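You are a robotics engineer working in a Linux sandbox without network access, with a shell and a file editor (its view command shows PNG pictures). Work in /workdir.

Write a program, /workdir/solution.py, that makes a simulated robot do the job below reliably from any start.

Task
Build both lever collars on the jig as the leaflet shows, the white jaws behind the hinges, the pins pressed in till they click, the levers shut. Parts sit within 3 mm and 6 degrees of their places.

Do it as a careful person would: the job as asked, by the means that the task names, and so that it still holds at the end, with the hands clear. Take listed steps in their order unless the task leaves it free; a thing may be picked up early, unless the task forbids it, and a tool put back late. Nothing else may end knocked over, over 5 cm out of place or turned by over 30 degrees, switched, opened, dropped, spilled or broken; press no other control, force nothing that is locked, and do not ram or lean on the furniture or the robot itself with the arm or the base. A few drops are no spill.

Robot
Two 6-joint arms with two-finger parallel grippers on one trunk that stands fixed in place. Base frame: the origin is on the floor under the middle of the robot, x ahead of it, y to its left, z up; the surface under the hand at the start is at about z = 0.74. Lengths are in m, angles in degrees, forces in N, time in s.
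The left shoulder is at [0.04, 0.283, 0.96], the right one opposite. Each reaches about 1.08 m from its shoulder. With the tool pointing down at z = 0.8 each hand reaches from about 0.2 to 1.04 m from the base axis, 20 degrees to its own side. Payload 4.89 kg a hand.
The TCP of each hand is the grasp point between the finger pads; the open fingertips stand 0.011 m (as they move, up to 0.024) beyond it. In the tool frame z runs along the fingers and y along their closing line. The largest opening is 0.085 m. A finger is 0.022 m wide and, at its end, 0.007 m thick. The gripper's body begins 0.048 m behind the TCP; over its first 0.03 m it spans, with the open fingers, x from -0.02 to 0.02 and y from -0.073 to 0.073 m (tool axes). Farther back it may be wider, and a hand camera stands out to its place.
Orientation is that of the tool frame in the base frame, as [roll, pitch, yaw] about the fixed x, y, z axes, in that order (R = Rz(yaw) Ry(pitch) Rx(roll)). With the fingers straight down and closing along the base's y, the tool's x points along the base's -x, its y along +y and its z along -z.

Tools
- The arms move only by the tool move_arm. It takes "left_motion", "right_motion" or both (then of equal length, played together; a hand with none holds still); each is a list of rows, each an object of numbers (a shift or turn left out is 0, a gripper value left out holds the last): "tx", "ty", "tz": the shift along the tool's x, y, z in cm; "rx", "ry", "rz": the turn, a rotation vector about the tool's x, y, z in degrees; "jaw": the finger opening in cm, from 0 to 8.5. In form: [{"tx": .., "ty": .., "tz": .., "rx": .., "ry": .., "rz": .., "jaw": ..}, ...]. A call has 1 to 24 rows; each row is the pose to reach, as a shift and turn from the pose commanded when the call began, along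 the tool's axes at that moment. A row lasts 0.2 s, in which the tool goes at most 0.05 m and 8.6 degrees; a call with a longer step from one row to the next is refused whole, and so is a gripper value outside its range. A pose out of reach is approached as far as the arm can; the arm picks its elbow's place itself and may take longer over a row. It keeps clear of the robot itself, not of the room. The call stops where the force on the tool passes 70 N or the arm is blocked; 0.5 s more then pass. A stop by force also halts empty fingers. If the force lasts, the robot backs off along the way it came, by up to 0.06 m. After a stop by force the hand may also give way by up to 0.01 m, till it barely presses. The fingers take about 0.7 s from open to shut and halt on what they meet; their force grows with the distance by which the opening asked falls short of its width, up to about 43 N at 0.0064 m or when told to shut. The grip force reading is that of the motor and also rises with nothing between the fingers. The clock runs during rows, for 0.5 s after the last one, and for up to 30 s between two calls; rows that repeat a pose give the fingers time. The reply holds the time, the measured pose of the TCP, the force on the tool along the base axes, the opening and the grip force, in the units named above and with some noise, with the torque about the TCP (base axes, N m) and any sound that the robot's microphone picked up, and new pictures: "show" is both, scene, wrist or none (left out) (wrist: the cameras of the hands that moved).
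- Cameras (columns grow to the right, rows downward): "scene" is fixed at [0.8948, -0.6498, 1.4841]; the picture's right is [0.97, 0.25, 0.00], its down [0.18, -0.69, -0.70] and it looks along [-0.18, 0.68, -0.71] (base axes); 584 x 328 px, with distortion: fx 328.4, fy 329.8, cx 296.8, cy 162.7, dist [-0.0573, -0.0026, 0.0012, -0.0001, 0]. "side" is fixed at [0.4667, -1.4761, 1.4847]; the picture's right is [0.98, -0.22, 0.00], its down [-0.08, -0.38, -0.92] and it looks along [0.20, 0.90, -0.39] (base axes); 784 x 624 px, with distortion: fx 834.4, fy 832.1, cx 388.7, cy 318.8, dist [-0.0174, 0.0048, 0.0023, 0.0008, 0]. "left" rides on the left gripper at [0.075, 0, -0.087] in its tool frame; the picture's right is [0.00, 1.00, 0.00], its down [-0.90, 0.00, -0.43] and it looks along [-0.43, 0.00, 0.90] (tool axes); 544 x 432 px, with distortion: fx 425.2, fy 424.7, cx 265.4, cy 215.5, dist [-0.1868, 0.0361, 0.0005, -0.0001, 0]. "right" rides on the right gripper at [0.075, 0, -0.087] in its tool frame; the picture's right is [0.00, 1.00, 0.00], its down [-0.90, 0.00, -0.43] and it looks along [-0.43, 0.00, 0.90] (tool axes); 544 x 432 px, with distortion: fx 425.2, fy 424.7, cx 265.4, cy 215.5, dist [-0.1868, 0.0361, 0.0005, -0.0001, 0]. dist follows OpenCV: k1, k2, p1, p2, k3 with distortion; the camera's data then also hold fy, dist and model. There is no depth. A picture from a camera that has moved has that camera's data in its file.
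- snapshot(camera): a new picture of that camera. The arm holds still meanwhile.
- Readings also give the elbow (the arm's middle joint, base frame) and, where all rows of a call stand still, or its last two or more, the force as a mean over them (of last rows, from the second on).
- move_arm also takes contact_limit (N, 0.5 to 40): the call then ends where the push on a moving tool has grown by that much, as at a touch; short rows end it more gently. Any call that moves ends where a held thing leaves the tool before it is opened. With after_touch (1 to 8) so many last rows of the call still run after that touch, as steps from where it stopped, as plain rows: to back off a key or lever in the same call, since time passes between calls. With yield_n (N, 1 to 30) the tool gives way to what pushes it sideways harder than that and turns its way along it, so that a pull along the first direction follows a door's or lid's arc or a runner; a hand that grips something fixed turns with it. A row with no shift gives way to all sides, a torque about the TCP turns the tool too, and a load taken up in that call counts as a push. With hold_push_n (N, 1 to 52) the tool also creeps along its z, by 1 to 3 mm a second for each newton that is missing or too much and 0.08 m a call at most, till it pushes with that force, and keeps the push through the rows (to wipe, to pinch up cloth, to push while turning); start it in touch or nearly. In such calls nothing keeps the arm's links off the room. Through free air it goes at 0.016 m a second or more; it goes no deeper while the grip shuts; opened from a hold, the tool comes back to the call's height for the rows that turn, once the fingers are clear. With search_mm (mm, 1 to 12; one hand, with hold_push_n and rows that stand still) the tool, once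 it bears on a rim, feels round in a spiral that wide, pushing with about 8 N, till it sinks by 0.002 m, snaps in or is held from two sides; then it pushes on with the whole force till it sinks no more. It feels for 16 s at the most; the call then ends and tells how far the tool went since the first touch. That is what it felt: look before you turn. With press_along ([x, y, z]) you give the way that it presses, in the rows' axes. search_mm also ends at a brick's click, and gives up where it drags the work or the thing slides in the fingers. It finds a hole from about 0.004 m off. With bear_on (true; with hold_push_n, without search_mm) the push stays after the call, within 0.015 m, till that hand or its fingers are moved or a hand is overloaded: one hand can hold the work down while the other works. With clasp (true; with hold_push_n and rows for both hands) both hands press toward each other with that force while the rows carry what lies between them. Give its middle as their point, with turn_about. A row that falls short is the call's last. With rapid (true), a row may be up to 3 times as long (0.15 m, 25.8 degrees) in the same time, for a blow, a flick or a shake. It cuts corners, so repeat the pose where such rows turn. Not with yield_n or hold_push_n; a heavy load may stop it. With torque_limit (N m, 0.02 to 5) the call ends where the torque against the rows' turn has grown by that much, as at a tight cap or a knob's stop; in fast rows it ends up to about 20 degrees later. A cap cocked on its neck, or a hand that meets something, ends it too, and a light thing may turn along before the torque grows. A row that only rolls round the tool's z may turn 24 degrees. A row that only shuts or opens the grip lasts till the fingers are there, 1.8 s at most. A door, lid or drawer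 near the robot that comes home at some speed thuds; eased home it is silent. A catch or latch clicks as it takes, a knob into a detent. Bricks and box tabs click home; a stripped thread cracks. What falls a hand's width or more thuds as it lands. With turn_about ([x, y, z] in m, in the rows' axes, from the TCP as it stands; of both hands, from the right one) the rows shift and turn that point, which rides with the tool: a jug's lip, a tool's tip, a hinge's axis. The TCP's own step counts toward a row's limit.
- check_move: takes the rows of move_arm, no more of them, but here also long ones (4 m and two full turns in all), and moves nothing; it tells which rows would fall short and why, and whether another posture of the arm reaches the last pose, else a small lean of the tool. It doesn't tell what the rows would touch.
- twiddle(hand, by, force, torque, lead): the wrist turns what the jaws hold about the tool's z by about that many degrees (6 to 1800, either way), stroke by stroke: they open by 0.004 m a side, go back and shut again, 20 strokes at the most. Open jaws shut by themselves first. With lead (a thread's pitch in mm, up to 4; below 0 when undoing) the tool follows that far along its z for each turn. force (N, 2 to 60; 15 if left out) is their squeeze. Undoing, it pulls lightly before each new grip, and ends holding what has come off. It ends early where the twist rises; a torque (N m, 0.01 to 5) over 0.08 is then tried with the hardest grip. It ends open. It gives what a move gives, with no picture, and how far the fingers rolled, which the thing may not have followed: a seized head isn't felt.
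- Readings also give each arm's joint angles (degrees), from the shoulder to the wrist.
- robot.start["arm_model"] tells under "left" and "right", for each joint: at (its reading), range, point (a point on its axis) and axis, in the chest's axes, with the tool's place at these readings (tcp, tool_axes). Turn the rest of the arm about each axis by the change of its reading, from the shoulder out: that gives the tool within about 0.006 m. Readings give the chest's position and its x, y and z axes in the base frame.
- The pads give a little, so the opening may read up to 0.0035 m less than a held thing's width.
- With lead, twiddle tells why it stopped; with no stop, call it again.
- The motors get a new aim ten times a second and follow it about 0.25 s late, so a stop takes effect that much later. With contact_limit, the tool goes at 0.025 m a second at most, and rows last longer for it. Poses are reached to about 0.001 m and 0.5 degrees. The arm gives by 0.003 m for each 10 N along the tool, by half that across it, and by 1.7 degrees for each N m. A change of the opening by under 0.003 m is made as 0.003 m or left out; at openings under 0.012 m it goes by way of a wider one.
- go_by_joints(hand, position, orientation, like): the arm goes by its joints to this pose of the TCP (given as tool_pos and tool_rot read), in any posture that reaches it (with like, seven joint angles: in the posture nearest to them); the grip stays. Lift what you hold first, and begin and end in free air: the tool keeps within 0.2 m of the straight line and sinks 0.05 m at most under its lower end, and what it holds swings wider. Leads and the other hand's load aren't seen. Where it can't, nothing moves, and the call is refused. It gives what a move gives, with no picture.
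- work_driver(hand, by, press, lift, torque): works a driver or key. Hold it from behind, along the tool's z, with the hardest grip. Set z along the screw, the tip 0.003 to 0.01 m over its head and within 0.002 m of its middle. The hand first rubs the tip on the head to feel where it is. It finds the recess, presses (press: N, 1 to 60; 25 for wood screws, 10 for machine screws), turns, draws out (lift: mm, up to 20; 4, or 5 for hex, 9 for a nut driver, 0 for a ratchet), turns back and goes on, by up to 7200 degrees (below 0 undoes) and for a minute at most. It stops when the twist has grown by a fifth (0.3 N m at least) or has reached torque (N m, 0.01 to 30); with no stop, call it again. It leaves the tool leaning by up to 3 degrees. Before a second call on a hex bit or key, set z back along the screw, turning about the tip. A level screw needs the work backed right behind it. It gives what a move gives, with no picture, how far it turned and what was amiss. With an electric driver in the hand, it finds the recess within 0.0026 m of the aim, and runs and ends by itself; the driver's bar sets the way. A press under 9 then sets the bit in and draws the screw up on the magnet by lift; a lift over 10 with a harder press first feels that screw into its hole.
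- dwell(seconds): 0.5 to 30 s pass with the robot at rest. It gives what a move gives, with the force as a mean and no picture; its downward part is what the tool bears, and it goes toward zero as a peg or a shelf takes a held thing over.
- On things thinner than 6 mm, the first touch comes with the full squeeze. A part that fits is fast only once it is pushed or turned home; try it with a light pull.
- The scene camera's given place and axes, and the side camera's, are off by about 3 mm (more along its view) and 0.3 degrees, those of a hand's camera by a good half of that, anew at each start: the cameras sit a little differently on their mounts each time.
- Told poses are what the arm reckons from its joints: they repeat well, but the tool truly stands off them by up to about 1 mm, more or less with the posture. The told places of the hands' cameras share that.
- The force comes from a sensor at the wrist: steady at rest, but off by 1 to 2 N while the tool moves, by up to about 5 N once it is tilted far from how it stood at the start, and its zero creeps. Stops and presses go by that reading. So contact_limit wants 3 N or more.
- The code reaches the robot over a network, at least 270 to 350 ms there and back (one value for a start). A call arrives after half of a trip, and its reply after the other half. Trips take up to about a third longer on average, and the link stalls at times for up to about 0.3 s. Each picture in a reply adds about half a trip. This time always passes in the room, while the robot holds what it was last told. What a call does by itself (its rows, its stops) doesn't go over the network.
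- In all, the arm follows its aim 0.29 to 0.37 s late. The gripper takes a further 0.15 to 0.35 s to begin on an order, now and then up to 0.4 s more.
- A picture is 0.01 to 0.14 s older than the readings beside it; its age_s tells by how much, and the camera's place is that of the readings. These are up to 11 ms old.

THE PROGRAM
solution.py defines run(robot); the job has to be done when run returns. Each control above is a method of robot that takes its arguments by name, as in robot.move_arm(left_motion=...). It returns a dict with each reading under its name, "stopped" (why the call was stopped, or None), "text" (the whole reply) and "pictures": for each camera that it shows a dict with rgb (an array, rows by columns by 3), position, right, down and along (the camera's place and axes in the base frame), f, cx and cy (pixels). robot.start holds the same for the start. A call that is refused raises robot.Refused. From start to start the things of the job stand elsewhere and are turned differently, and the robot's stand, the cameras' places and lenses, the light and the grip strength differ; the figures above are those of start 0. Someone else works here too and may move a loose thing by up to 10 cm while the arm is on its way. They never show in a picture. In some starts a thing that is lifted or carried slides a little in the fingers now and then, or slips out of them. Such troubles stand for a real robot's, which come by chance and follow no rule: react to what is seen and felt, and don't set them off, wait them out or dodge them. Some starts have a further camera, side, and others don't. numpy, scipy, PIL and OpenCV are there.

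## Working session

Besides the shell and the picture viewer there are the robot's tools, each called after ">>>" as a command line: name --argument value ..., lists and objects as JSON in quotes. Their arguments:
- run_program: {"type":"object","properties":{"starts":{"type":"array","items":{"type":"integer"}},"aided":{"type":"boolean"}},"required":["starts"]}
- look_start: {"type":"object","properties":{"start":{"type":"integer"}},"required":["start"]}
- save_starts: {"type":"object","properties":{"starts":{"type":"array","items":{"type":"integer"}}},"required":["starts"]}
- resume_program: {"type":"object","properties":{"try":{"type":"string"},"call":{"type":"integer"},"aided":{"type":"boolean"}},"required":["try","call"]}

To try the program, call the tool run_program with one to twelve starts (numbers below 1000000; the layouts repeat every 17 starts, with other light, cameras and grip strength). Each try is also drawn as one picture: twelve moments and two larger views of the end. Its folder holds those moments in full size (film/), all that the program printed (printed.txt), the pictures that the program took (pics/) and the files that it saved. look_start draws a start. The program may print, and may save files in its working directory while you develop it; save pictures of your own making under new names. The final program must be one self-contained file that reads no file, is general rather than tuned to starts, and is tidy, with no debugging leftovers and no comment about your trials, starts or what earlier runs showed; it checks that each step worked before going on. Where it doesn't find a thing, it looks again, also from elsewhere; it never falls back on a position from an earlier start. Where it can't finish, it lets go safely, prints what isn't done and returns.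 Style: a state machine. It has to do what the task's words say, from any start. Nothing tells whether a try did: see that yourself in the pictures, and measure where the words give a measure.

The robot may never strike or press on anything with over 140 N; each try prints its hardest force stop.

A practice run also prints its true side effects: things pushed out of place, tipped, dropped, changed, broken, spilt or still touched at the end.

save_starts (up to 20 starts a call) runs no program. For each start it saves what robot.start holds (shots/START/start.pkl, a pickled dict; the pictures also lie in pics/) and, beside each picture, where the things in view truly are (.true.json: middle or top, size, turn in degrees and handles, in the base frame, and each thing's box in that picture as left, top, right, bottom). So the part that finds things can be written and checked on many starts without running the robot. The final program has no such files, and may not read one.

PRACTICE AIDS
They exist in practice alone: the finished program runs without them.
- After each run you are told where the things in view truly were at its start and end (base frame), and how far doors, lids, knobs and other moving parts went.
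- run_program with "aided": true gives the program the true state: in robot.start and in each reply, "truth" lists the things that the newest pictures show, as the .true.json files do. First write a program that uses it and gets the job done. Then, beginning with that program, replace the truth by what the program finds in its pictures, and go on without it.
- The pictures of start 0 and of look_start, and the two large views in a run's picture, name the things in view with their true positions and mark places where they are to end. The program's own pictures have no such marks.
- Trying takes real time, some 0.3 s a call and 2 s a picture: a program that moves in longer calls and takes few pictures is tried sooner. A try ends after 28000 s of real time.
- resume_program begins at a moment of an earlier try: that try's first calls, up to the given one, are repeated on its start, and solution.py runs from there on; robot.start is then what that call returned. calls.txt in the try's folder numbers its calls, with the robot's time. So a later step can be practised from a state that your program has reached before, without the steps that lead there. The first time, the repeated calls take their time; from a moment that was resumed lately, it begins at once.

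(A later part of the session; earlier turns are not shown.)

```bash
cd /workdir && wc -l src/*.py dev/*.py && cat src/a_geometry.py src/b_parts.py
```

```text
   204 src/a_geometry.py
   225 src/b_parts.py
   222 src/c_vision.py
   140 src/d_arm.py
    84 src/e_world.py
   231 src/f_find.py
   121 src/g_plan.py
   419 src/h_job.py
    56 dev/base0.py
    37 dev/cal1.py
    22 dev/cal2.py
    32 dev/cal3.py
    37 dev/cal4.py
    29 dev/col.py
    26 dev/debug.py
    21 dev/e1.py
    32 dev/e2.py
    36 dev/e3.py
    68 dev/e4.py
    41 dev/e5.py
    23 dev/e6.py
    40 dev/e7.py
    53 dev/lib.py
    17 dev/mont.py
    14 dev/pk.py
    17 dev/rect.py
    36 dev/shapes0.py
    11 dev/t1.py
    36 dev/t2.py
    18 dev/t3.py
    24 dev/t4.py
    14 dev/t5.py
    13 dev/t6.py
    10 dev/tail.py
  2409 total
import itertools

import cv2
import numpy as np
from scipy import ndimage
from scipy.spatial.transform import Rotation

# ----------------------------------------------------------------------------
# Geometry.  Lengths are in mm, angles in degrees, poses are 4 x 4 matrices.
# ----------------------------------------------------------------------------

X, Y, Z = np.eye(3)


def unit(v):
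    v = np.asarray(v, float)
    return v / np.maximum(np.linalg.norm(v, axis=-1, keepdims=True), 1e-12)


def cross(a, b):
    return np.array([a[1] * b[2] - a[2] * b[1], a[2] * b[0] - a[0] * b[2], a[0] * b[1] - a[1] * b[0]])


def pose(at=(0, 0, 0), axes=None):
    T = np.eye(4)
    T[:3, 3] = at
    if axes is not None:
        T[:3, :3] = axes
    return T


def shift(x=0.0, y=0.0, z=0.0):
    return pose((x, y, z))


def turn(axis, angle):
    return pose(axes=Rotation.from_rotvec(unit(axis) * angle, degrees=True).as_matrix())


def inv(T):
    return pose(-T[:3, :3].T @ T[:3, 3], T[:3, :3].T)


def apply(T, points):
    return np.asarray(points, float) @ T[:3, :3].T + T[:3, 3]


def nudge(v):
    """The pose that shifts by v[:3] and turns by the rotation vector v[3:]."""
    return pose(v[:3], Rotation.from_rotvec(v[3:], degrees=True).as_matrix())


def difference(A, B):
    """The v for which A @ nudge(v) is B."""
    D = inv(A) @ B
    return np.r_[D[:3, 3], Rotation.from_matrix(D[:3, :3]).as_rotvec(degrees=True)]


def apart(A, B):
    """Distance and angle between two poses."""
    v = difference(A, B)
    return np.linalg.norm(v[:3]), np.linalg.norm(v[3:])


def angle_between(a, b):
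    return np.degrees(np.arccos(np.clip(unit(a) @ unit(b), -1, 1)))


def heading(v):
    return np.degrees(np.arctan2(v[1], v[0]))


def wrap(angle):
    return (angle + 180.0) % 360.0 - 180.0


def circle(radius, n=20, phase=0.0):
    a = np.radians(phase + np.arange(n) * 360.0 / n)
    return radius * np.c_[np.cos(a), np.sin(a)]


def octagon(apothem):
    return circle(apothem / np.cos(np.pi / 8), 8, -22.5)


def rectangle(x0, x1, y0, y1):
    return np.array([(x0, y0), (x1, y0), (x1, y1), (x0, y1)], float)


class Solid:
    """A convex prism or frustum between two heights, made of one stuff."""

    def __init__(self, stuff, foot, z0, z1, top=None, smooth=False, place=None):
        foot = np.asarray(foot, float)
        top = foot if top is None else np.asarray(top, float)
        n = len(foot)
        i, j = np.arange(n), (np.arange(n) + 1) % n
        corners = np.r_[np.c_[foot, np.full(n, z0)], np.c_[top, np.full(n, z1)]]
        if place is not None:
            corners = apply(place, corners)
        sides = np.cross(corners[j] - corners[i], corners[n + i] - corners[i])
        cap = np.cross(corners[1] - corners[0], corners[2] - corners[1])
        normals = unit(np.r_[sides, [cap, cap]])
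        on_face = corners[np.r_[i, 0, n]]
        normals *= np.sign(np.sum(normals * (on_face - corners.mean(0)), 1))[:, None]
        self.stuff, self.corners, self.normals = stuff, corners, normals
        self.offsets = np.sum(normals * on_face, 1)
        self.edges = np.r_[np.c_[i, j], np.c_[n + i, n + j], np.c_[j, n + j]]
        self.edge_faces = np.r_[np.c_[i, np.full(n, n)], np.c_[i, np.full(n, n + 1)], np.c_[i, j]]
        self.edge_smooth = np.r_[np.zeros(2 * n, bool), np.full(n, smooth)]


def cylinder(stuff, radius, z0, z1, top_radius=None, at=(0, 0), n=20):
    wider = 2 / (1 + np.cos(np.pi / n))
    top = None if top_radius is None else circle(top_radius * wider, n) + at
    return Solid(stuff, circle(radius * wider, n) + at, z0, z1, top, smooth=True)


def bore(radius, at, z, side=1):
    """The rim of a hole in a face that looks up (side 1) or down (side -1)."""
    rim = np.c_[circle(radius * 1.006, 20) + at, np.full(20, z)]
    return rim, side * Z


class Shape:
    """A union of convex solids, with lines drawn on it, that can cast rays and list its edges."""

    def __init__(self, solids, lines=()):
        self.solids = solids
        width = max(len(s.normals) for s in solids)
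        self.normals = np.array([np.resize(s.normals, (width, 3)) for s in solids])
        self.offsets = np.array([np.resize(s.offsets, width) for s in solids])
        self.stuffs = np.array([s.stuff for s in solids])
        self.corners = np.concatenate([s.corners for s in solids])
        self.middles = np.array([s.corners.mean(0) for s in solids])
        self.radii = np.array([np.linalg.norm(s.corners - s.corners.mean(0), axis=1).max() for s in solids])
        ends = [s.corners[s.edges] for s in solids]
        faces = [s.normals[s.edge_faces] for s in solids]
        smooth = [s.edge_smooth for s in solids]
        solid_edges = sum(map(len, ends))
        for loop, normal in lines:
            ends.append(np.stack([loop, np.roll(loop, -1, 0)], 1))
            faces.append(np.tile(normal, (len(loop), 2, 1)))
            smooth.append(np.zeros(len(loop), bool))
        self.ends, self.faces, self.smooth = map(np.concatenate, (ends, faces, smooth))
        self.drawn = np.arange(len(self.ends)) >= solid_edges

    def cast(self, origin, rays):
        """For each unit ray: the distance to the first hit, the stuff there (0: none) and its normal."""
        depth, stuff, normal = np.full(len(rays), np.inf), np.zeros(len(rays), int), np.zeros((len(rays), 3))
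        to_middle = self.middles - origin
        near = np.sum(to_middle ** 2, 1) - (rays @ to_middle.T) ** 2 < self.radii ** 2
        for k in np.flatnonzero(near.any(0)):
            rows = np.flatnonzero(near[:, k])
            slope = rays[rows] @ self.normals[k].T
            t = (self.offsets[k] - self.normals[k] @ origin) / np.where(np.abs(slope) < 1e-9, 1e-9, slope)
            entering = np.where(slope <= -1e-9, t, -np.inf)
            face = entering.argmax(1)
            enter, leave = entering.max(1), np.where(slope > -1e-9, t, np.inf).min(1)
            hit = (enter < leave) & (enter > 0) & (enter < depth[rows])
            depth[rows[hit]], stuff[rows[hit]] = enter[hit], self.stuffs[k]
            normal[rows[hit]] = self.normals[k][face[hit]]
        return depth, stuff, normal

    def gap(self, points):
        """How far each point lies outside the shape at least (below 0: inside)."""
        return np.min([(points @ s.normals.T - s.offsets).max(1) for s in self.solids], 0)

    def skin(self, spacing):
        """Points on all edges and faces, about that far apart."""
        points = []
        for s in self.solids:
            n = len(s.corners) // 2
            for t in np.linspace(0, 1, int(np.linalg.norm(s.corners[n] - s.corners[0]) / spacing) + 2):
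                loop = s.corners[:n] * (1 - t) + s.corners[n:] * t
                for a, b in zip(loop, np.roll(loop, -1, 0)):
                    points.append(np.linspace(a, b, int(np.linalg.norm(b - a) / spacing) + 1, endpoint=False))
        return np.concatenate(points)


class Thing:
    """A shape at a pose."""

    def __init__(self, shape, at):
        self.shape, self.at = shape, at

    def cast(self, origin, rays):
        depth, stuff, normal = self.shape.cast(apply(inv(self.at), origin), rays @ self.at[:3, :3])
        return depth, stuff, normal @ self.at[:3, :3].T

    def gap(self, points):
        return self.shape.gap(apply(inv(self.at), points))


def cast(things, origin, rays):
    """The first hits of rays among several things: distance, stuff, normal, index of the thing."""
    depth, stuff = np.full(len(rays), np.inf), np.zeros(len(rays), int)
    normal, which = np.zeros((len(rays), 3)), np.full(len(rays), -1)
    for k, thing in enumerate(things):
        d, s, n = thing.cast(origin, rays)
        nearer = d < depth
        depth[nearer], stuff[nearer], normal[nearer], which[nearer] = d[nearer], s[nearer], n[nearer], k
    return depth, stuff, normal, which


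# ----------------------------------------------------------------------------
# The shapes of the things of the job and of the gripper.
# ----------------------------------------------------------------------------

ORANGE, BLUE, WOOD, BLACK, WHITE, STEEL, PALE, FINGER = range(1, 9)
FEATURELESS = (STEEL, FINGER)

TABLE, BOARD_THICKNESS, JIG_THICKNESS, RIB_HEIGHT = 740.0, 12.0, 14.0, 5.0
RING_HEIGHT, LEDGE_HEIGHT, PAD_HEIGHT, LEVER_HEIGHT = 36.0, 5.0, 31.0, 25.0
PIN_LENGTH, HEAD_HEIGHT, HOLDER_HEIGHT = 44.0, 8.5, 29.5
HINGE = shift(46.5)                                      # in the ring's frame
SLOTS = [turn(Z, a) @ shift(28.6, 0, LEDGE_HEIGHT) for a in (0, 180, 90, -90)]
BOSSES = [shift(8, y) @ turn(Z, 180) for y in (65, -50)]  # in the jig's frame
JIG_ON_BOARD = shift(-38, 0, JIG_THICKNESS)
RACKS, HOLDERS = (-86, -26), ((50, -200), (50, -270))    # in the board's frame
RACK_PLACES = [shift(x, -170 - 50 * k) for x in RACKS for k in range(4)]


def ring_shape(outer=37.5, thin=32.4, thick=25.8, foot=0.0, top=35.8, ledge=4.8, lug=9.5, end=54.5):
    def wall(a, b):
        return np.array([(a, -a), (b, -b), (b, b), (a, a)]) * (1, np.tan(np.pi / 8))
    solids = [Solid(ORANGE, wall(thick if k % 2 else thin, outer), foot, top, place=turn(Z, 45 * k)) for k in range(8)]
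    solids += [Solid(ORANGE, wall(thick, thin), foot, ledge, place=turn(Z, 90 * k)) for k in range(4)]
    solids += [Solid(ORANGE, rectangle(outer, end, -lug, lug), z0, z1) for z0, z1 in ((foot, 4.7), (31.1, top))]
    return Shape(solids, [bore(3.3, HINGE[:2, 3], z) for z in (4.7, top)])


def lever_shape(foot=0.5, top=24.4, radius=7.4):
    outer = [(5.1, 5), (2, 20.9), (-21.9, 41.8), (-33, 56.6)]
    inner = [(-2.7, 5), (-5.4, 17.9), (-26.7, 37.7), (-36.9, 53.9)]
    arm = [Solid(BLACK, [outer[k], outer[k + 1], inner[k + 1], inner[k]], foot, top) for k in range(3)]
    return Shape([cylinder(BLACK, radius, foot, top)] + arm, [bore(3.3, (0, 0), top), bore(3.3, (0, 0), foot, -1)])


def pad_shape(stuff, half=3.3, back=12.3, front=9.0, foot=0.5, top=30.5):
    return Shape([Solid(stuff, [(-half, -front), (half, -back), (half, back), (-half, front)], foot, top)])


def pin_shape(radius=2.55, head=5.9, point=1.4, taper=2.0, neck=PIN_LENGTH - HEAD_HEIGHT, top=PIN_LENGTH):
    return Shape([cylinder(STEEL, point, 0, taper, radius), cylinder(STEEL, radius, taper, neck),
                  cylinder(STEEL, head, neck, top)])


def jig_shape(boss=24.6, top=RIB_HEIGHT, x=62.5, y=120.0):
    rib = [(52.2, 16.6), (52.2, 23.4), (27.1, 45.8), (18.7, 37.3), (38.9, 16.6)]
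    return Shape([Solid(BLUE, rectangle(-x, x, -y, y), -JIG_THICKNESS, 0)]
                 + [Solid(STEEL, foot, 0, top, place=place) for place in BOSSES for foot in (octagon(boss), rib)])


def board_shape(gap=4.7, rail=9.4, height=12.0, near=-145.0, far=-345.0):
    rails = [Solid(WOOD, rectangle(x + s * gap, x + s * rail, far, near), 0, height) for x in RACKS for s in (-1, 1)]
    holders = [cylinder(WOOD, 9, 0, HOLDER_HEIGHT, at=at) for at in HOLDERS]
    return Shape([Solid(PALE, rectangle(-140, 140, -360, 360), -BOARD_THICKNESS, 0)] + rails + holders,
                 [bore(3.3, at, HOLDER_HEIGHT) for at in HOLDERS])


def fingertip(opening):
    """How far the fingertips stand beyond the TCP."""
    return np.sqrt(57.5 ** 2 - (opening / 2 - 5.5) ** 2) - 33


def finger_shape(opening):
    """The two finger pads as the camera sees them, in the tool's frame."""
    h, t = opening / 2, fingertip(opening) - 0.8
    corner = circle(4.9, 12)[:4] + (6.1, t - 4.9)
    profile = np.r_[[(11, t - 36)], corner, corner[::-1] * (-1, 1), [(-11, t - 36)]]
    return Shape([Solid(FINGER, profile, s * (h + 0.2), s * (h + 6.8), place=turn(X, 90)) for s in (1, -1)])


def gripper_boxes(opening):
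    """Boxes (low and high corner) that hold the gripper, in the tool's frame.  The first two are the pads."""
    h, t = opening / 2, fingertip(opening)
    finger = [((-11, h, t - 38), (11, h + 7, t)),
              ((-9, h + 7, t - 38), (9, h + 13.5, t - 6)),
              ((-20, h, t - 60), (20, h + 31, t - 38)),
              ((-20, min(h, 8), t - 72), (20, min(h + 46, 73), min(t - 54, -44 if h > 8 else 0)))]
    return np.array(mirrored(finger) + [((-20, -73, -110), (20, 73, -46)), ((-38, -44, -170), (38, 44, -60)),
                                        ((38, -23, -125), (106, 23, -76))], float)


def mirrored(boxes):
    """The boxes of one finger, each followed by that of the other."""
    return [np.sort(np.array(box) * (1, side, 1), 0) for box in boxes for side in (1, -1)]


def box_shape(stuff, boxes):
    return Shape([Solid(stuff, rectangle(a[0], b[0], a[1], b[1]), a[2], b[2]) for a, b in boxes])


def spread_over(low, high, counts):
    """A grid of points in a box."""
    return np.array(list(itertools.product(*map(np.linspace, low, high, counts))))


def box_skin(boxes, spacing, edges_only=False):
    """Points on the faces, or only the edges, of boxes."""
    points = []
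    for low, high in boxes:
        grid = spread_over(low, high, np.ceil((high - low) / spacing).astype(int) + 1)
        points.append(grid[(np.isclose(grid, low) | np.isclose(grid, high)).sum(1) > edges_only])
    return np.concatenate(points)


class Gripper:
    """Points on the gripper for all openings from `narrow` to `wide`: dense on the fingers, sparse on the rest."""

    def __init__(self, narrow, wide):
        both = np.stack([gripper_boxes(narrow), gripper_boxes(wide)])
        swept = np.stack([both[:, :, 0].min(0), both[:, :, 1].max(0)], 1)
        self.fingers, self.body = box_skin(swept[:4], 4.0, edges_only=True), box_skin(swept[4:], 15.0)


class Grip:
    """One way to take a part between the fingers, with the tool poses (in the part's frame) that do so.

    `contacts` are the points on which the pads should bear, `closing` is the line along which they close.
    The fingers come from `toward`, tilted about that line, reach `depths` beyond the contacts' middle and
    stand `slides` beside it.  An `exact` grip is good enough to fit the part with.
    """

    def __init__(self, shape, contacts, closing, tilts, depths, slides=(0,), toward=-Z, slack=10.0, exact=False):
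        closing = unit(closing)
        along = contacts @ closing
        self.width, self.exact = np.ptp(along), exact
        self.opening = min(self.width + slack, 85.0)
        self.gripper = Gripper(self.width, self.opening)
        middle = contacts.mean(0) + closing * (along.min() + self.width / 2 - along.mean())
        far_side = along > middle @ closing
        boxes = gripper_boxes(self.width + 2.4)
        skin = shape.skin(4.0)
        tools, costs = [], []
        for tilt, side in itertools.product(tilts, (1, -1)):
            ahead = turn(closing, tilt)[:3, :3] @ toward
            axes = np.c_[cross(side * closing, ahead), side * closing, ahead]
            x, _, z = ((contacts - middle) @ axes).T
            for depth, slide in itertools.product(depths, slides):
                covered = np.clip(np.minimum(11 - np.abs(x - slide), depth - z) / 3, 0, 1)
                hold = min(covered[far_side].mean(), covered[~far_side].mean())
                tool = pose(middle, axes) @ shift(slide, 0, depth - fingertip(self.width))
                points = apply(inv(tool), skin)[:, None]
                if hold > 0.3 and not ((points > boxes[:, 0]) & (points < boxes[:, 1])).all(-1).any():
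                    tools.append(tool)
                    costs.append(4 * (1 - hold) + 0.03 * abs(slide) + 0.02 * abs(depth - depths[0]))
        self.tools, self.costs = np.array(tools), np.array(costs)


class Kind:
    """A sort of part.

    `downs` are its directions that point down where it rests on a level top, the likely ones first;
    `alike` are the turns that map it onto itself, `rivals` those that nearly do.
    """

    def __init__(self, name, shape, downs=(-Z,), grips=(), alike=(), rivals=(), likely=None):
        self.name, self.shape, self.stuff, self.grips = name, shape, shape.stuffs[0], grips
        self.alike, self.rivals, self.likely = [np.eye(4), *alike], rivals, likely or len(downs)
        self.downs, self.skin = unit(downs), shape.skin(4.0)
        self.middle = (shape.corners.min(0) + shape.corners.max(0)) / 2
        self.radius = np.linalg.norm(shape.corners - self.middle, axis=1).max()
        self.rests = [self.laid(np.eye(4), down) for down in self.downs]
        self.rests = [shift(*-apply(rest, self.middle)[:2]) @ rest for rest in self.rests]

    def laid(self, at, down, level=0.0):
        """The pose nearest to `at` in which the part rests on that level with `down` downward."""
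        now = unit(at[:3, :3] @ down)
        axis = cross(now, -Z) if abs(now[2]) < 1 - 1e-9 else X
        middle = apply(at, self.middle)
        at = pose(middle) @ turn(axis, angle_between(now, -Z)) @ pose(-middle) @ at
        return shift(z=level - apply(at, self.shape.corners)[:, 2].min()) @ at


def flat(angle):
    """The level direction at that heading."""
    return turn(Z, angle)[:3, 0]


def ring_kind():
    shape = ring_shape()
    faces = spread_over((-37.5, -6, 18), (37.5, 6, 30), (2, 3, 4))
    tilts = [*range(-40, 41, 10), *range(-135, -49, 15), *range(60, 136, 15)]
    grips = [Grip(shape, apply(turn(Z, a), faces), flat(a), tilts, (12, 8), exact=True) for a in (45, 90, 135)]
    return Kind("ring", shape, [-Z] + [flat(a) for a in range(90, 271, 45)], grips,
                rivals=[turn(Z, a) for a in range(45, 360, 45)], likely=1)


def lever_kind():
    shape = lever_shape()
    tail, arm = shift(-24.3, 39.7) @ turn(Z, 124.5), shift(-1.7, 19.4) @ turn(Z, 138)
    around = range(-180, 180, 15)
    grips = [Grip(shape, apply(tail, spread_over((3, -3, 12), (17, 3, 23), (4, 2, 4))), tail[:3, 1],
                  range(-40, 41, 10), (9, 6, 3), (0, -3, 3), slack=7, exact=True),
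             Grip(shape, apply(arm, spread_over((8, -3.5, 10), (22, 3.5, 22), (4, 2, 4))), arm[:3, 1],
                  range(-30, 31, 15), (9, 5)),
             Grip(shape, apply(arm, spread_over((2, -2, 0), (16, 2, 25), (4, 2, 2))), Z,
                  around, (6, 3, 1), (0, -6, 6), toward=arm[:3, 1])]
    for angle in (114, 122, 130):
        ends = [np.r_[-7.5 * flat(angle)[:2], z] for z in (6, 10, 15, 19)] + [(-35, 56, z) for z in (6, 10, 15, 19)]
        grips.append(Grip(shape, np.array(ends), flat(angle), around, (7, 4, 1, -2), (0, -5, 5), slack=12))
    return Kind("lever", shape, [-Z, flat(-152), flat(44.5), Z], grips, likely=3)


def pad_kind(name, stuff):
    shape = pad_shape(stuff)
    centre = shift(z=PAD_HEIGHT / 2)
    grips = [Grip(shape, spread_over((-3.3, -7, 19), (3.3, 7, 29), (2, 3, 5)), X,
                  range(-40, 41, 10), (8.5, 6, 3.5, 1), slack=9, exact=True),
             Grip(shape, spread_over((-2, -12.3, 10), (2, 12.3, 21), (3, 2, 4)), Y,
                  range(-165, 166, 15), (5, 2, 1, 0, -1, -2, -3), (0, -5, 5, -9, 9)),
             Grip(shape, spread_over((-2, -7, 0), (2, 7, PAD_HEIGHT), (3, 3, 2)), Z, (0, 180), (2.3,), toward=X)]
    return Kind(name, shape, [-Z, X, -X], grips, alike=[centre @ turn(X, 180) @ inv(centre)], rivals=[turn(Z, 180)])


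def pin_kind():
    shape = pin_shape()
    grips = [Grip(shape, spread_over((0, -6, 36), (0, 6, 43.5), (1, 2, 5)), Y,
                  (0, 10, 20, 30, 55, 62, 70), (9, 6, 4, 2, 1, 0), (0, -3, 3, -6, 6), slack=8, exact=True),
             Grip(shape, spread_over((0, -2.6, 8), (0, 2.6, 24), (1, 2, 5)), Y,
                  (70, 85, 95, 110), (3, 2, 1, 0), (0, -4, 4, -8, 8, -12, 12), slack=9)]
    return Kind("pin", shape, [(0.995, 0, -0.1), Z], grips, alike=[turn(Z, a) for a in range(15, 360, 15)], likely=1)


JIG, BOARD = Kind("jig", jig_shape()), Kind("board", board_shape())
RING, LEVER, PIN = ring_kind(), lever_kind(), pin_kind()
PAD, JAW = pad_kind("pad", BLACK), pad_kind("jaw", WHITE)
```

```bash
cd /workdir && cat src/c_vision.py src/d_arm.py
```

```text
# ----------------------------------------------------------------------------
# Vision: the known shapes are fitted to the edges in the pictures.
# ----------------------------------------------------------------------------

class View:
    """One picture with its camera."""

    def __init__(self, picture):
        axes = np.array([picture["right"], picture["down"], picture["along"]], float).T
        self.at = pose(1000 * np.array(picture["position"], float), Rotation.from_matrix(axes).as_matrix())
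        self.focal = np.array([picture["f"], picture.get("fy", picture["f"])], float)
        self.centre = np.array([picture["cx"], picture["cy"]], float)
        self.dist = np.array(picture.get("dist", np.zeros(5)), float)
        self.rgb = np.asarray(picture["rgb"], np.float32)
        self.size = np.array(self.rgb.shape[1::-1])
        self.tool, self.opening, self.hiding, self._tints = None, None, [], {}
        colours = self.rgb[::4, ::4].reshape(-1, 3)
        light = colours.mean(1)
        grey = ((np.ptp(colours, axis=1) < 0.25 * light) & (light > np.percentile(light, 30))
                & (2 * colours[:, 1] - colours[:, 0] - colours[:, 2] < 0.1 * light))
        white = np.median(colours[grey], 0) if grey.mean() > 0.02 else np.full(3, 160.0)
        self.balanced = cv2.GaussianBlur(self.rgb, (0, 0), 0.8) / white * (white.mean() / np.clip(white.mean(), 120, 200))

    def _bend(self, p):
        k1, k2, p1, p2, k3 = self.dist
        x, y = p[..., 0], p[..., 1]
        r2 = np.minimum(x * x + y * y, 1.5)
        grow = 1 + r2 * (k1 + r2 * (k2 + r2 * k3))
        return np.stack([x * grow + 2 * p1 * x * y + p2 * (r2 + 2 * x * x),
                         y * grow + 2 * p2 * x * y + p1 * (r2 + 2 * y * y)], -1)

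    def project(self, points, at=None):
        local = apply(inv(self.at if at is None else at), points)
        return self._bend(local[..., :2] / np.maximum(local[..., 2:], 1.0)) * self.focal + self.centre

    def rays(self, pixels, at=None):
        bent = (np.asarray(pixels, float) - self.centre) / self.focal
        p = bent.copy()
        for _ in range(10):
            p += bent - self._bend(p)
        return unit(np.concatenate([p, np.ones_like(p[..., :1])], -1)) @ (self.at if at is None else at)[:3, :3].T

    def on_level(self, pixels, z):
        """Where the pixels' rays meet the level z."""
        rays = self.rays(pixels)
        return self.at[:3, 3] + rays * ((z - self.at[2, 3]) / np.minimum(rays[..., 2:], -1e-3))

    def inside(self, pixels, margin=2):
        return np.all((pixels >= margin) & (pixels <= self.size - 1 - margin), -1)

    def tint(self, stuff):
        """A picture that is high where the colour is that of the stuff and low on its surroundings."""
        if stuff not in self._tints:
            self._tints[stuff] = TINTS[stuff](cv2.GaussianBlur(self.rgb, (0, 0), 0.7)).astype(np.float32)
        return self._tints[stuff]

    def likeness(self, stuff):
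        """A picture that is 1 where the colour could be that of the stuff and 0 where it can't."""
        red, green, blue = np.moveaxis(self.balanced, -1, 0)
        light, most = self.balanced.mean(-1), self.balanced.max(-1) + 0.1
        if stuff == ORANGE:
            return ramp((red - green) / most, 0.23, 0.33)
        if stuff == BLUE:
            return ramp((blue - red) / most, 0.2, 0.3) * ramp((blue - green) / most, 0.08, 0.16)
        plain = ramp(np.abs(red - blue) / most, 0.3, 0.2) * ramp((green - (red + blue) / 2) / most, 0.09, 0.05)
        if stuff == BLACK:
            return plain * ramp(light, 0.5, 0.33)
        return plain * ramp(light, *((0.3, 0.45) if stuff == WHITE else (0.1, 0.2)))

    def cover(self, things, stuffs=None):
        """A picture that is 1 where these things' solids of these stuffs lie."""
        mask = np.zeros(self.rgb.shape[:2], np.uint8)
        for thing in things:
            for solid in thing.shape.solids:
                if stuffs is None or solid.stuff in stuffs:
                    points = apply(thing.at, np.r_[solid.corners, solid.corners[solid.edges].mean(1)])
                    if ((points - self.at[:3, 3]) @ self.at[:3, 2]).min() > 5:
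                        hull = cv2.convexHull(np.round(self.project(points) * 4).astype(np.int32))
                        cv2.fillConvexPoly(mask, hull, 1, shift=2)
        return mask

    def wireframe(self, things):
        """A picture that is 1 on all edges of these things."""
        mask = np.zeros(self.rgb.shape[:2], np.uint8)
        for thing in things:
            lines = apply(thing.at, np.linspace(thing.shape.ends[:, 0], thing.shape.ends[:, 1], 12, axis=1))
            cv2.polylines(mask, list(np.round(self.project(lines)).astype(np.int32)), False, 1)
        return mask


def ramp(value, zero, one):
    return np.clip((value - zero) / (one - zero), 0, 1).astype(np.float32)


def sample(image, pixels):
    flat = np.asarray(pixels, np.float32).reshape(-1, pixels.shape[-2], 2)
    values = cv2.remap(image, flat[..., 0], flat[..., 1], cv2.INTER_CUBIC, borderMode=cv2.BORDER_REPLICATE)
    return values.reshape(pixels.shape[:-1] + image.shape[2:])


def lightness(rgb):
    return np.log(rgb.mean(-1) + 12)


TINTS = {
    ORANGE: lambda c: 2.0 * (c[..., 0] - np.maximum(c[..., 1], c[..., 2])) / (c[..., 0] + 15),
    BLUE: lambda c: 2.0 * (c[..., 2] - c[..., 0]) / (c[..., 2] + 15),
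    WOOD: lambda c: 2.0 * (c[..., 0] - c[..., 2]) / (c[..., 0] + 15),
    BLACK: lambda c: -lightness(c),
    FINGER: lambda c: -lightness(c),
}


class Edges:
    """Points on those edges of one thing that a view should show."""

    def __init__(self, view, camera, thing, others, spacing=4.0):
        shape, eye = thing.shape, camera[:3, 3]
        facing = np.einsum("efk,ek->ef", shape.faces, apply(inv(thing.at), eye) - shape.ends.mean(1)) > 0
        shown = np.flatnonzero(np.where(shape.smooth, facing[:, 0] != facing[:, 1], facing.any(1)))
        tips = view.project(apply(thing.at, shape.ends[shown]), camera)
        share = np.minimum(np.linalg.norm(tips[:, 1] - tips[:, 0], axis=1) / spacing, 80)
        count = np.diff(np.floor(np.r_[0, np.cumsum(share)] + 0.5)).astype(int)
        self.edge = np.repeat(shown, count)
        self.part = (np.arange(count.sum()) - np.repeat(np.cumsum(count) - count, count) + 0.5) / np.repeat(count, count)
        points = self.points(thing)
        pixels = view.project(points, camera)
        along = unit(shape.ends[self.edge, 1] - shape.ends[self.edge, 0]) @ thing.at[:3, :3].T
        along = unit(view.project(points + 0.1 * along, camera) - pixels)
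        across = along[:, ::-1] * (1, -1)
        distance = np.linalg.norm(points - eye, axis=1)
        rays = np.r_[unit(points - eye), view.rays(pixels - 0.7 * across, camera), view.rays(pixels + 0.7 * across, camera)]
        depth, stuff, normal, which = (a.reshape((3, len(points)) + a.shape[1:])
                                       for a in cast([thing] + list(others), eye, rays))
        with np.errstate(invalid="ignore"):
            step = ~(np.abs(depth[1] - depth[2]) < 2.5 + distance / 100)
        crease = (np.sum(normal[1] * normal[2], 1) < 0.9) | (stuff[1] != stuff[2])
        flip = np.where(which[1] == which[2], depth[2] < depth[1], which[2] == 0)
        across[flip] *= -1
        own, beyond = np.where(flip, stuff[2], stuff[1]), np.where(flip, stuff[1], stuff[2])
        outline = (which[1] == 0) != (which[2] == 0)
        veiled = ((which[1:] > 0) & (depth[1:] < distance - 1)).any(0)
        keep = (view.inside(pixels, 4) & ((points - eye) @ camera[:3, 2] > 20) & (depth[0] > distance - 0.15) & ~veiled
                & (which[1:] == 0).any(0) & (step | crease | outline | shape.drawn[self.edge])
                & ~((own == beyond) & np.isin(own, FEATURELESS) & ~shape.drawn[self.edge]))
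        self.edge, self.part, self.pixels, self.across = self.edge[keep], self.part[keep], pixels[keep], across[keep]
        self.own, self.beyond, self.outline = own[keep], beyond[keep], outline[keep]

    def points(self, thing):
        a, b = thing.shape.ends[self.edge, 0], thing.shape.ends[self.edge, 1]
        return apply(thing.at, a + (b - a) * self.part[:, None])

    def measure(self, view, reach):
        """Looks across each point for the edge in the picture: sets `found` (pixels) and `trust` (0 to 1)."""
        self.found, self.trust = self.pixels.copy(), np.zeros(len(self.pixels))
        if not len(self.pixels):
            return
        steps = np.arange(-reach - 1.5, reach + 1.6, 0.5)
        lines = self.pixels[:, None] + steps[:, None] * self.across[:, None]
        along = self.across[:, None, ::-1] * (1, -1)
        colour = sum(sample(view.rgb, lines + k * along) for k in (-1.2, 0, 1.2)) / 3
        slope = ndimage.gaussian_filter1d(colour, 1.3, axis=1, order=1, mode="nearest") * 2
        strength = np.sqrt(np.mean(slope ** 2, -1))
        merit = strength / (colour.mean(-1) + 30) * 8
        for stuff in TINTS:
            for sign, here, there in ((-1, self.own, self.beyond), (1, self.beyond, self.own)):
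                rows = (here == stuff) & (there != stuff)
                if rows.any():
                    tint = sum(sample(view.tint(stuff), lines[rows] + k * along[rows]) for k in (-1.2, 1.2)) / 2
                    change = sign * ndimage.gaussian_filter1d(tint, 2.0, axis=1, order=1, mode="nearest") * 2
                    merit[rows] *= np.clip(change / 0.05, 0.02, 1.0)
        peak = np.zeros_like(strength, bool)
        peak[:, 3:-3] = (strength[:, 3:-3] >= strength[:, 2:-4]) & (strength[:, 3:-3] > strength[:, 4:-2])
        score = peak * np.tanh(merit / 1.5) * np.exp(-0.5 * (steps / (0.8 * reach)) ** 2)
        rows, best = np.arange(len(score)), np.clip(score.argmax(1), 1, len(steps) - 2)
        before, top, after = (strength[rows, best + k] for k in (-1, 0, 1))
        offset = steps[best] + 0.25 * np.clip((before - after) / np.minimum(before - 2 * top + after, -1e-6), -1, 1)
        self.found = self.pixels + offset[:, None] * self.across
        self.trust = peak[rows, best] * np.clip((merit[rows, best] - 0.08) / 0.35, 0, 1) * np.clip(top / 2.5 - 0.3, 0, 1)


class Fit:
    """Finds the numbers v for which scenes(v) best explains the edges in the pictures.

    scenes(v) lists (view, camera pose, things to fit, other things that may hide them).
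    `spread` is how far each number is expected to lie from 0.
    """

    def __init__(self, scenes, spread, reaches=(6, 4, 2.5, 2), start=None, spacing=4.0):
        spread = np.asarray(spread, float)
        self.v = np.zeros(len(spread)) if start is None else np.array(start, float)
        self.scenes, self.doubt = scenes, spread
        for reach in reaches:
            self.edges = []
            for k, (view, camera, things, others) in enumerate(scenes(self.v)):
                for n, thing in enumerate(things):
                    edges = Edges(view, camera, thing, things[:n] + things[n + 1:] + list(others), spacing)
                    edges.measure(view, reach)
                    self.edges.append((k, n, edges))
            self.trust = np.concatenate([e.trust for _, _, e in self.edges])
            self.outline = np.concatenate([e.outline for _, _, e in self.edges])
            self.misses = self._misses(self.v)
            slopes = np.array([(self._misses(self.v + d) - self.misses) / 0.01 for d in 0.01 * np.eye(len(spread))]).T
            move = np.zeros(len(spread))
            for width in np.geomspace(reach, max(0.2 * reach, 0.5), 8):
                left = self.misses + slopes @ move
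                weight = self.trust / (1 + (left / width) ** 2) ** 2 / 0.6 ** 2
                self.information = slopes.T @ (slopes * weight[:, None]) + np.diag(spread ** -2.0)
                move -= np.linalg.solve(self.information, slopes.T @ (weight * left) + (self.v + move) / spread ** 2)
            self.v = self.v + move
            self.misses = self._misses(self.v)
        self.doubt = np.sqrt(np.diag(np.linalg.inv(self.information)))
        self.agree = self.trust * np.exp(-0.5 * (self.misses / 0.8) ** 2)
        self.count = len(self.agree)
        self.score = float(self.agree.sum() / max(self.count, 15))

    def _misses(self, v):
        scenes = self.scenes(v)
        return np.concatenate([np.sum((scenes[k][0].project(e.points(scenes[k][2][n]), scenes[k][1]) - e.found) * e.across, 1)
                               for k, n, e in self.edges])


# ----------------------------------------------------------------------------
# The arms.
# ----------------------------------------------------------------------------

DOWN = np.diag([-1.0, 1.0, -1.0, 1.0])
CAMERA = shift(75, 0, -87) @ turn(Y, -25.5) @ turn(Z, 90)    # a hand camera in its tool's frame


def upright(at, yaw=0.0):
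    """The tool pose with the fingers straight down; at yaw 0 the camera is on the robot's side."""
    return pose(at) @ turn(Z, yaw) @ DOWN


def lean_and_yaw(T):
    """A tool's orientation as a lean (rotation vector) that follows a yaw of the upright tool."""
    lean = unit(np.cross(-Z, T[:3, 2])) * angle_between(-Z, T[:3, 2])
    return lean, heading((nudge(np.r_[0, 0, 0, -lean]) @ T @ DOWN)[:3, 0])


class Trouble(Exception):
    """A step did not go as planned."""


class Link:
    """The line to the robot; keeps the latest readings."""

    def __init__(self, robot):
        self.robot, self.readings = robot, dict(robot.start)

    def call(self, control, **arguments):
        reply = getattr(self.robot, control)(**arguments)
        self.readings.update(reply)
        return reply


class Posture:
    """How an arm stands with its tool at a pose, or at each of many."""

    def __init__(self, hand, T):
        along = T[..., :3, 2]
        wrist = T[..., :3, 3] - 242 * along
        x, y, _ = np.moveaxis(wrist - hand.shoulder, -1, 0)
        azimuth = np.arctan2(y, x) - np.arcsin(hand.offset / np.maximum(np.hypot(x, y), 200))
        across = np.stack([-np.sin(azimuth), np.cos(azimuth), 0 * azimuth], -1)
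        link = unit(np.cross(along, across))
        knuckle = wrist - 100 * link
        self.joints = np.stack([wrist, knuckle, knuckle - hand.offset * across], -2)
        self.roll = np.degrees(np.arctan2(-np.sum(T[..., :3, 1] * link, -1), -np.sum(T[..., :3, 0] * link, -1)))
        stretch = np.linalg.norm(self.joints[..., 2, :] - hand.shoulder, axis=-1)
        bend = np.degrees(np.arccos(np.minimum(np.abs(np.sum(along * across, -1)), 1)))
        beyond = np.maximum(-hand.side * wrist[..., 1], -hand.side * T[..., 1, 3])
        possible = (330 < stretch) & (stretch < 809) & (np.abs(self.roll) < 168) & (bend > 14) & (beyond < 300)
        effort = (np.maximum(stretch - 775, 0) / 15 + np.maximum(np.abs(self.roll) - 140, 0) / 20
                  + np.maximum(35 - bend, 0) / 15 + np.maximum(beyond - 120, 0) / 50)
        self.strain = np.where(possible, effort, np.inf)    # 0 in an easy posture, infinite beyond the arm's limits


class Hand:
    """One arm with its gripper and camera."""

    def __init__(self, link, name):
        self.link, self.name, self.side = link, name, 1 if name == "left" else -1
        model = link.readings["arm_model"][name]
        points = 1000 * (np.array(model["point"]) + link.readings["chest position"])
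        self.shoulder, self.offset = points[0], (points[-1] - points[0]) @ model["axis"][1]
        self.mount = np.zeros(6)
        self.aim, self.variance = self.tool, 1.0

    def _reading(self, key):
        return np.array(self.link.readings[f"{self.name}_{key}"], float)

    @property
    def tool(self):
        return pose(1000 * self._reading("tool_pos"),
                    Rotation.from_euler("xyz", self._reading("tool_rot"), degrees=True).as_matrix())

    at = tool    # what a held part rides on

    @property
    def force(self):
        return self._reading("ft_force")

    @property
    def opening(self):
        return 1000 * float(self._reading("grip_width"))

    def between(self, A, B, step=40.0, swing=7.5):
        """The poses on the way from A to B; the wrist never passes the end of its range."""
        (lean_a, yaw_a), (lean_b, yaw_b) = lean_and_yaw(A), lean_and_yaw(B)
        spin = wrap(yaw_b - yaw_a)
        spin += 360 * np.round((Posture(self, B).roll - Posture(self, A).roll - spin) / 360)
        n = int(max(1, np.ceil(np.linalg.norm(B[:3, 3] - A[:3, 3]) / step),
                    np.ceil((abs(spin) + np.linalg.norm(lean_b - lean_a)) / swing)))
        return [nudge(np.r_[A[:3, 3] * (1 - t) + B[:3, 3] * t, lean_a * (1 - t) + lean_b * t])
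                @ turn(Z, yaw_a + spin * t) @ DOWN for t in np.arange(1, n + 1) / n]

    def play(self, poses, jaw=None, **options):
        """One call through these poses.  Keeps track of the pose that the arm has been told to hold."""
        rows = [dict(zip(("tx", "ty", "tz", "rx", "ry", "rz"), map(float, difference(self.aim, T) / (10, 10, 10, 1, 1, 1))))
                for T in poses]
        if jaw is not None:
            rows = [dict(row, jaw=float(np.clip(jaw, 0, 85)) / 10) for row in rows]
        reply = self.link.call("move_arm", **{self.name + "_motion": rows}, **options)
        way, off = max(apart(self.aim, T)[0] for T in poses), difference(poses[-1], self.tool)
        if reply["stopped"] or np.abs(off).max() > 1.5:
            self.aim, self.variance = self.tool, 0.3
        elif way > 2:
            self.variance += (0.002 * way) ** 2 + 0.003
            gain = self.variance / (self.variance + 0.07)
            self.aim, self.variance = poses[-1] @ nudge(off * np.repeat((gain, 0.4), 3)), self.variance * (1 - gain)
        else:
            self.aim = poses[-1]
        return reply

    def move(self, *goals, jaw=None, step=40.0, swing=7.5, **options):
        """Goes through the goals.  Tells why it was stopped, if it was."""
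        path = []
        for start, goal in zip((self.aim,) + goals, goals):
            path += self.between(start, goal, step, swing)
        for leg in np.array_split(path, np.ceil(len(path) / 22)):
            stopped = self.play(leg, jaw, **options)["stopped"]
            if stopped:
                return stopped
        return None

    def grip(self, width):
        self.play([self.aim], width)
        return self.opening

    def view(self, picture):
        """A picture of this hand's camera, placed by the tool's reading."""
        view = View(picture)
        view.tool = pose(self.tool[:3, 3], (view.at @ inv(CAMERA))[:3, :3])
        view.opening, view.at = self.opening, view.tool @ CAMERA @ nudge(self.mount)
        view.hiding = [Thing(box_shape(FINGER, gripper_boxes(view.opening)[:8]), view.tool)]
        return view

    def look(self, jaw=None):
        return self.view(self.play([self.aim], jaw, show="wrist")["pictures"][self.name])
```

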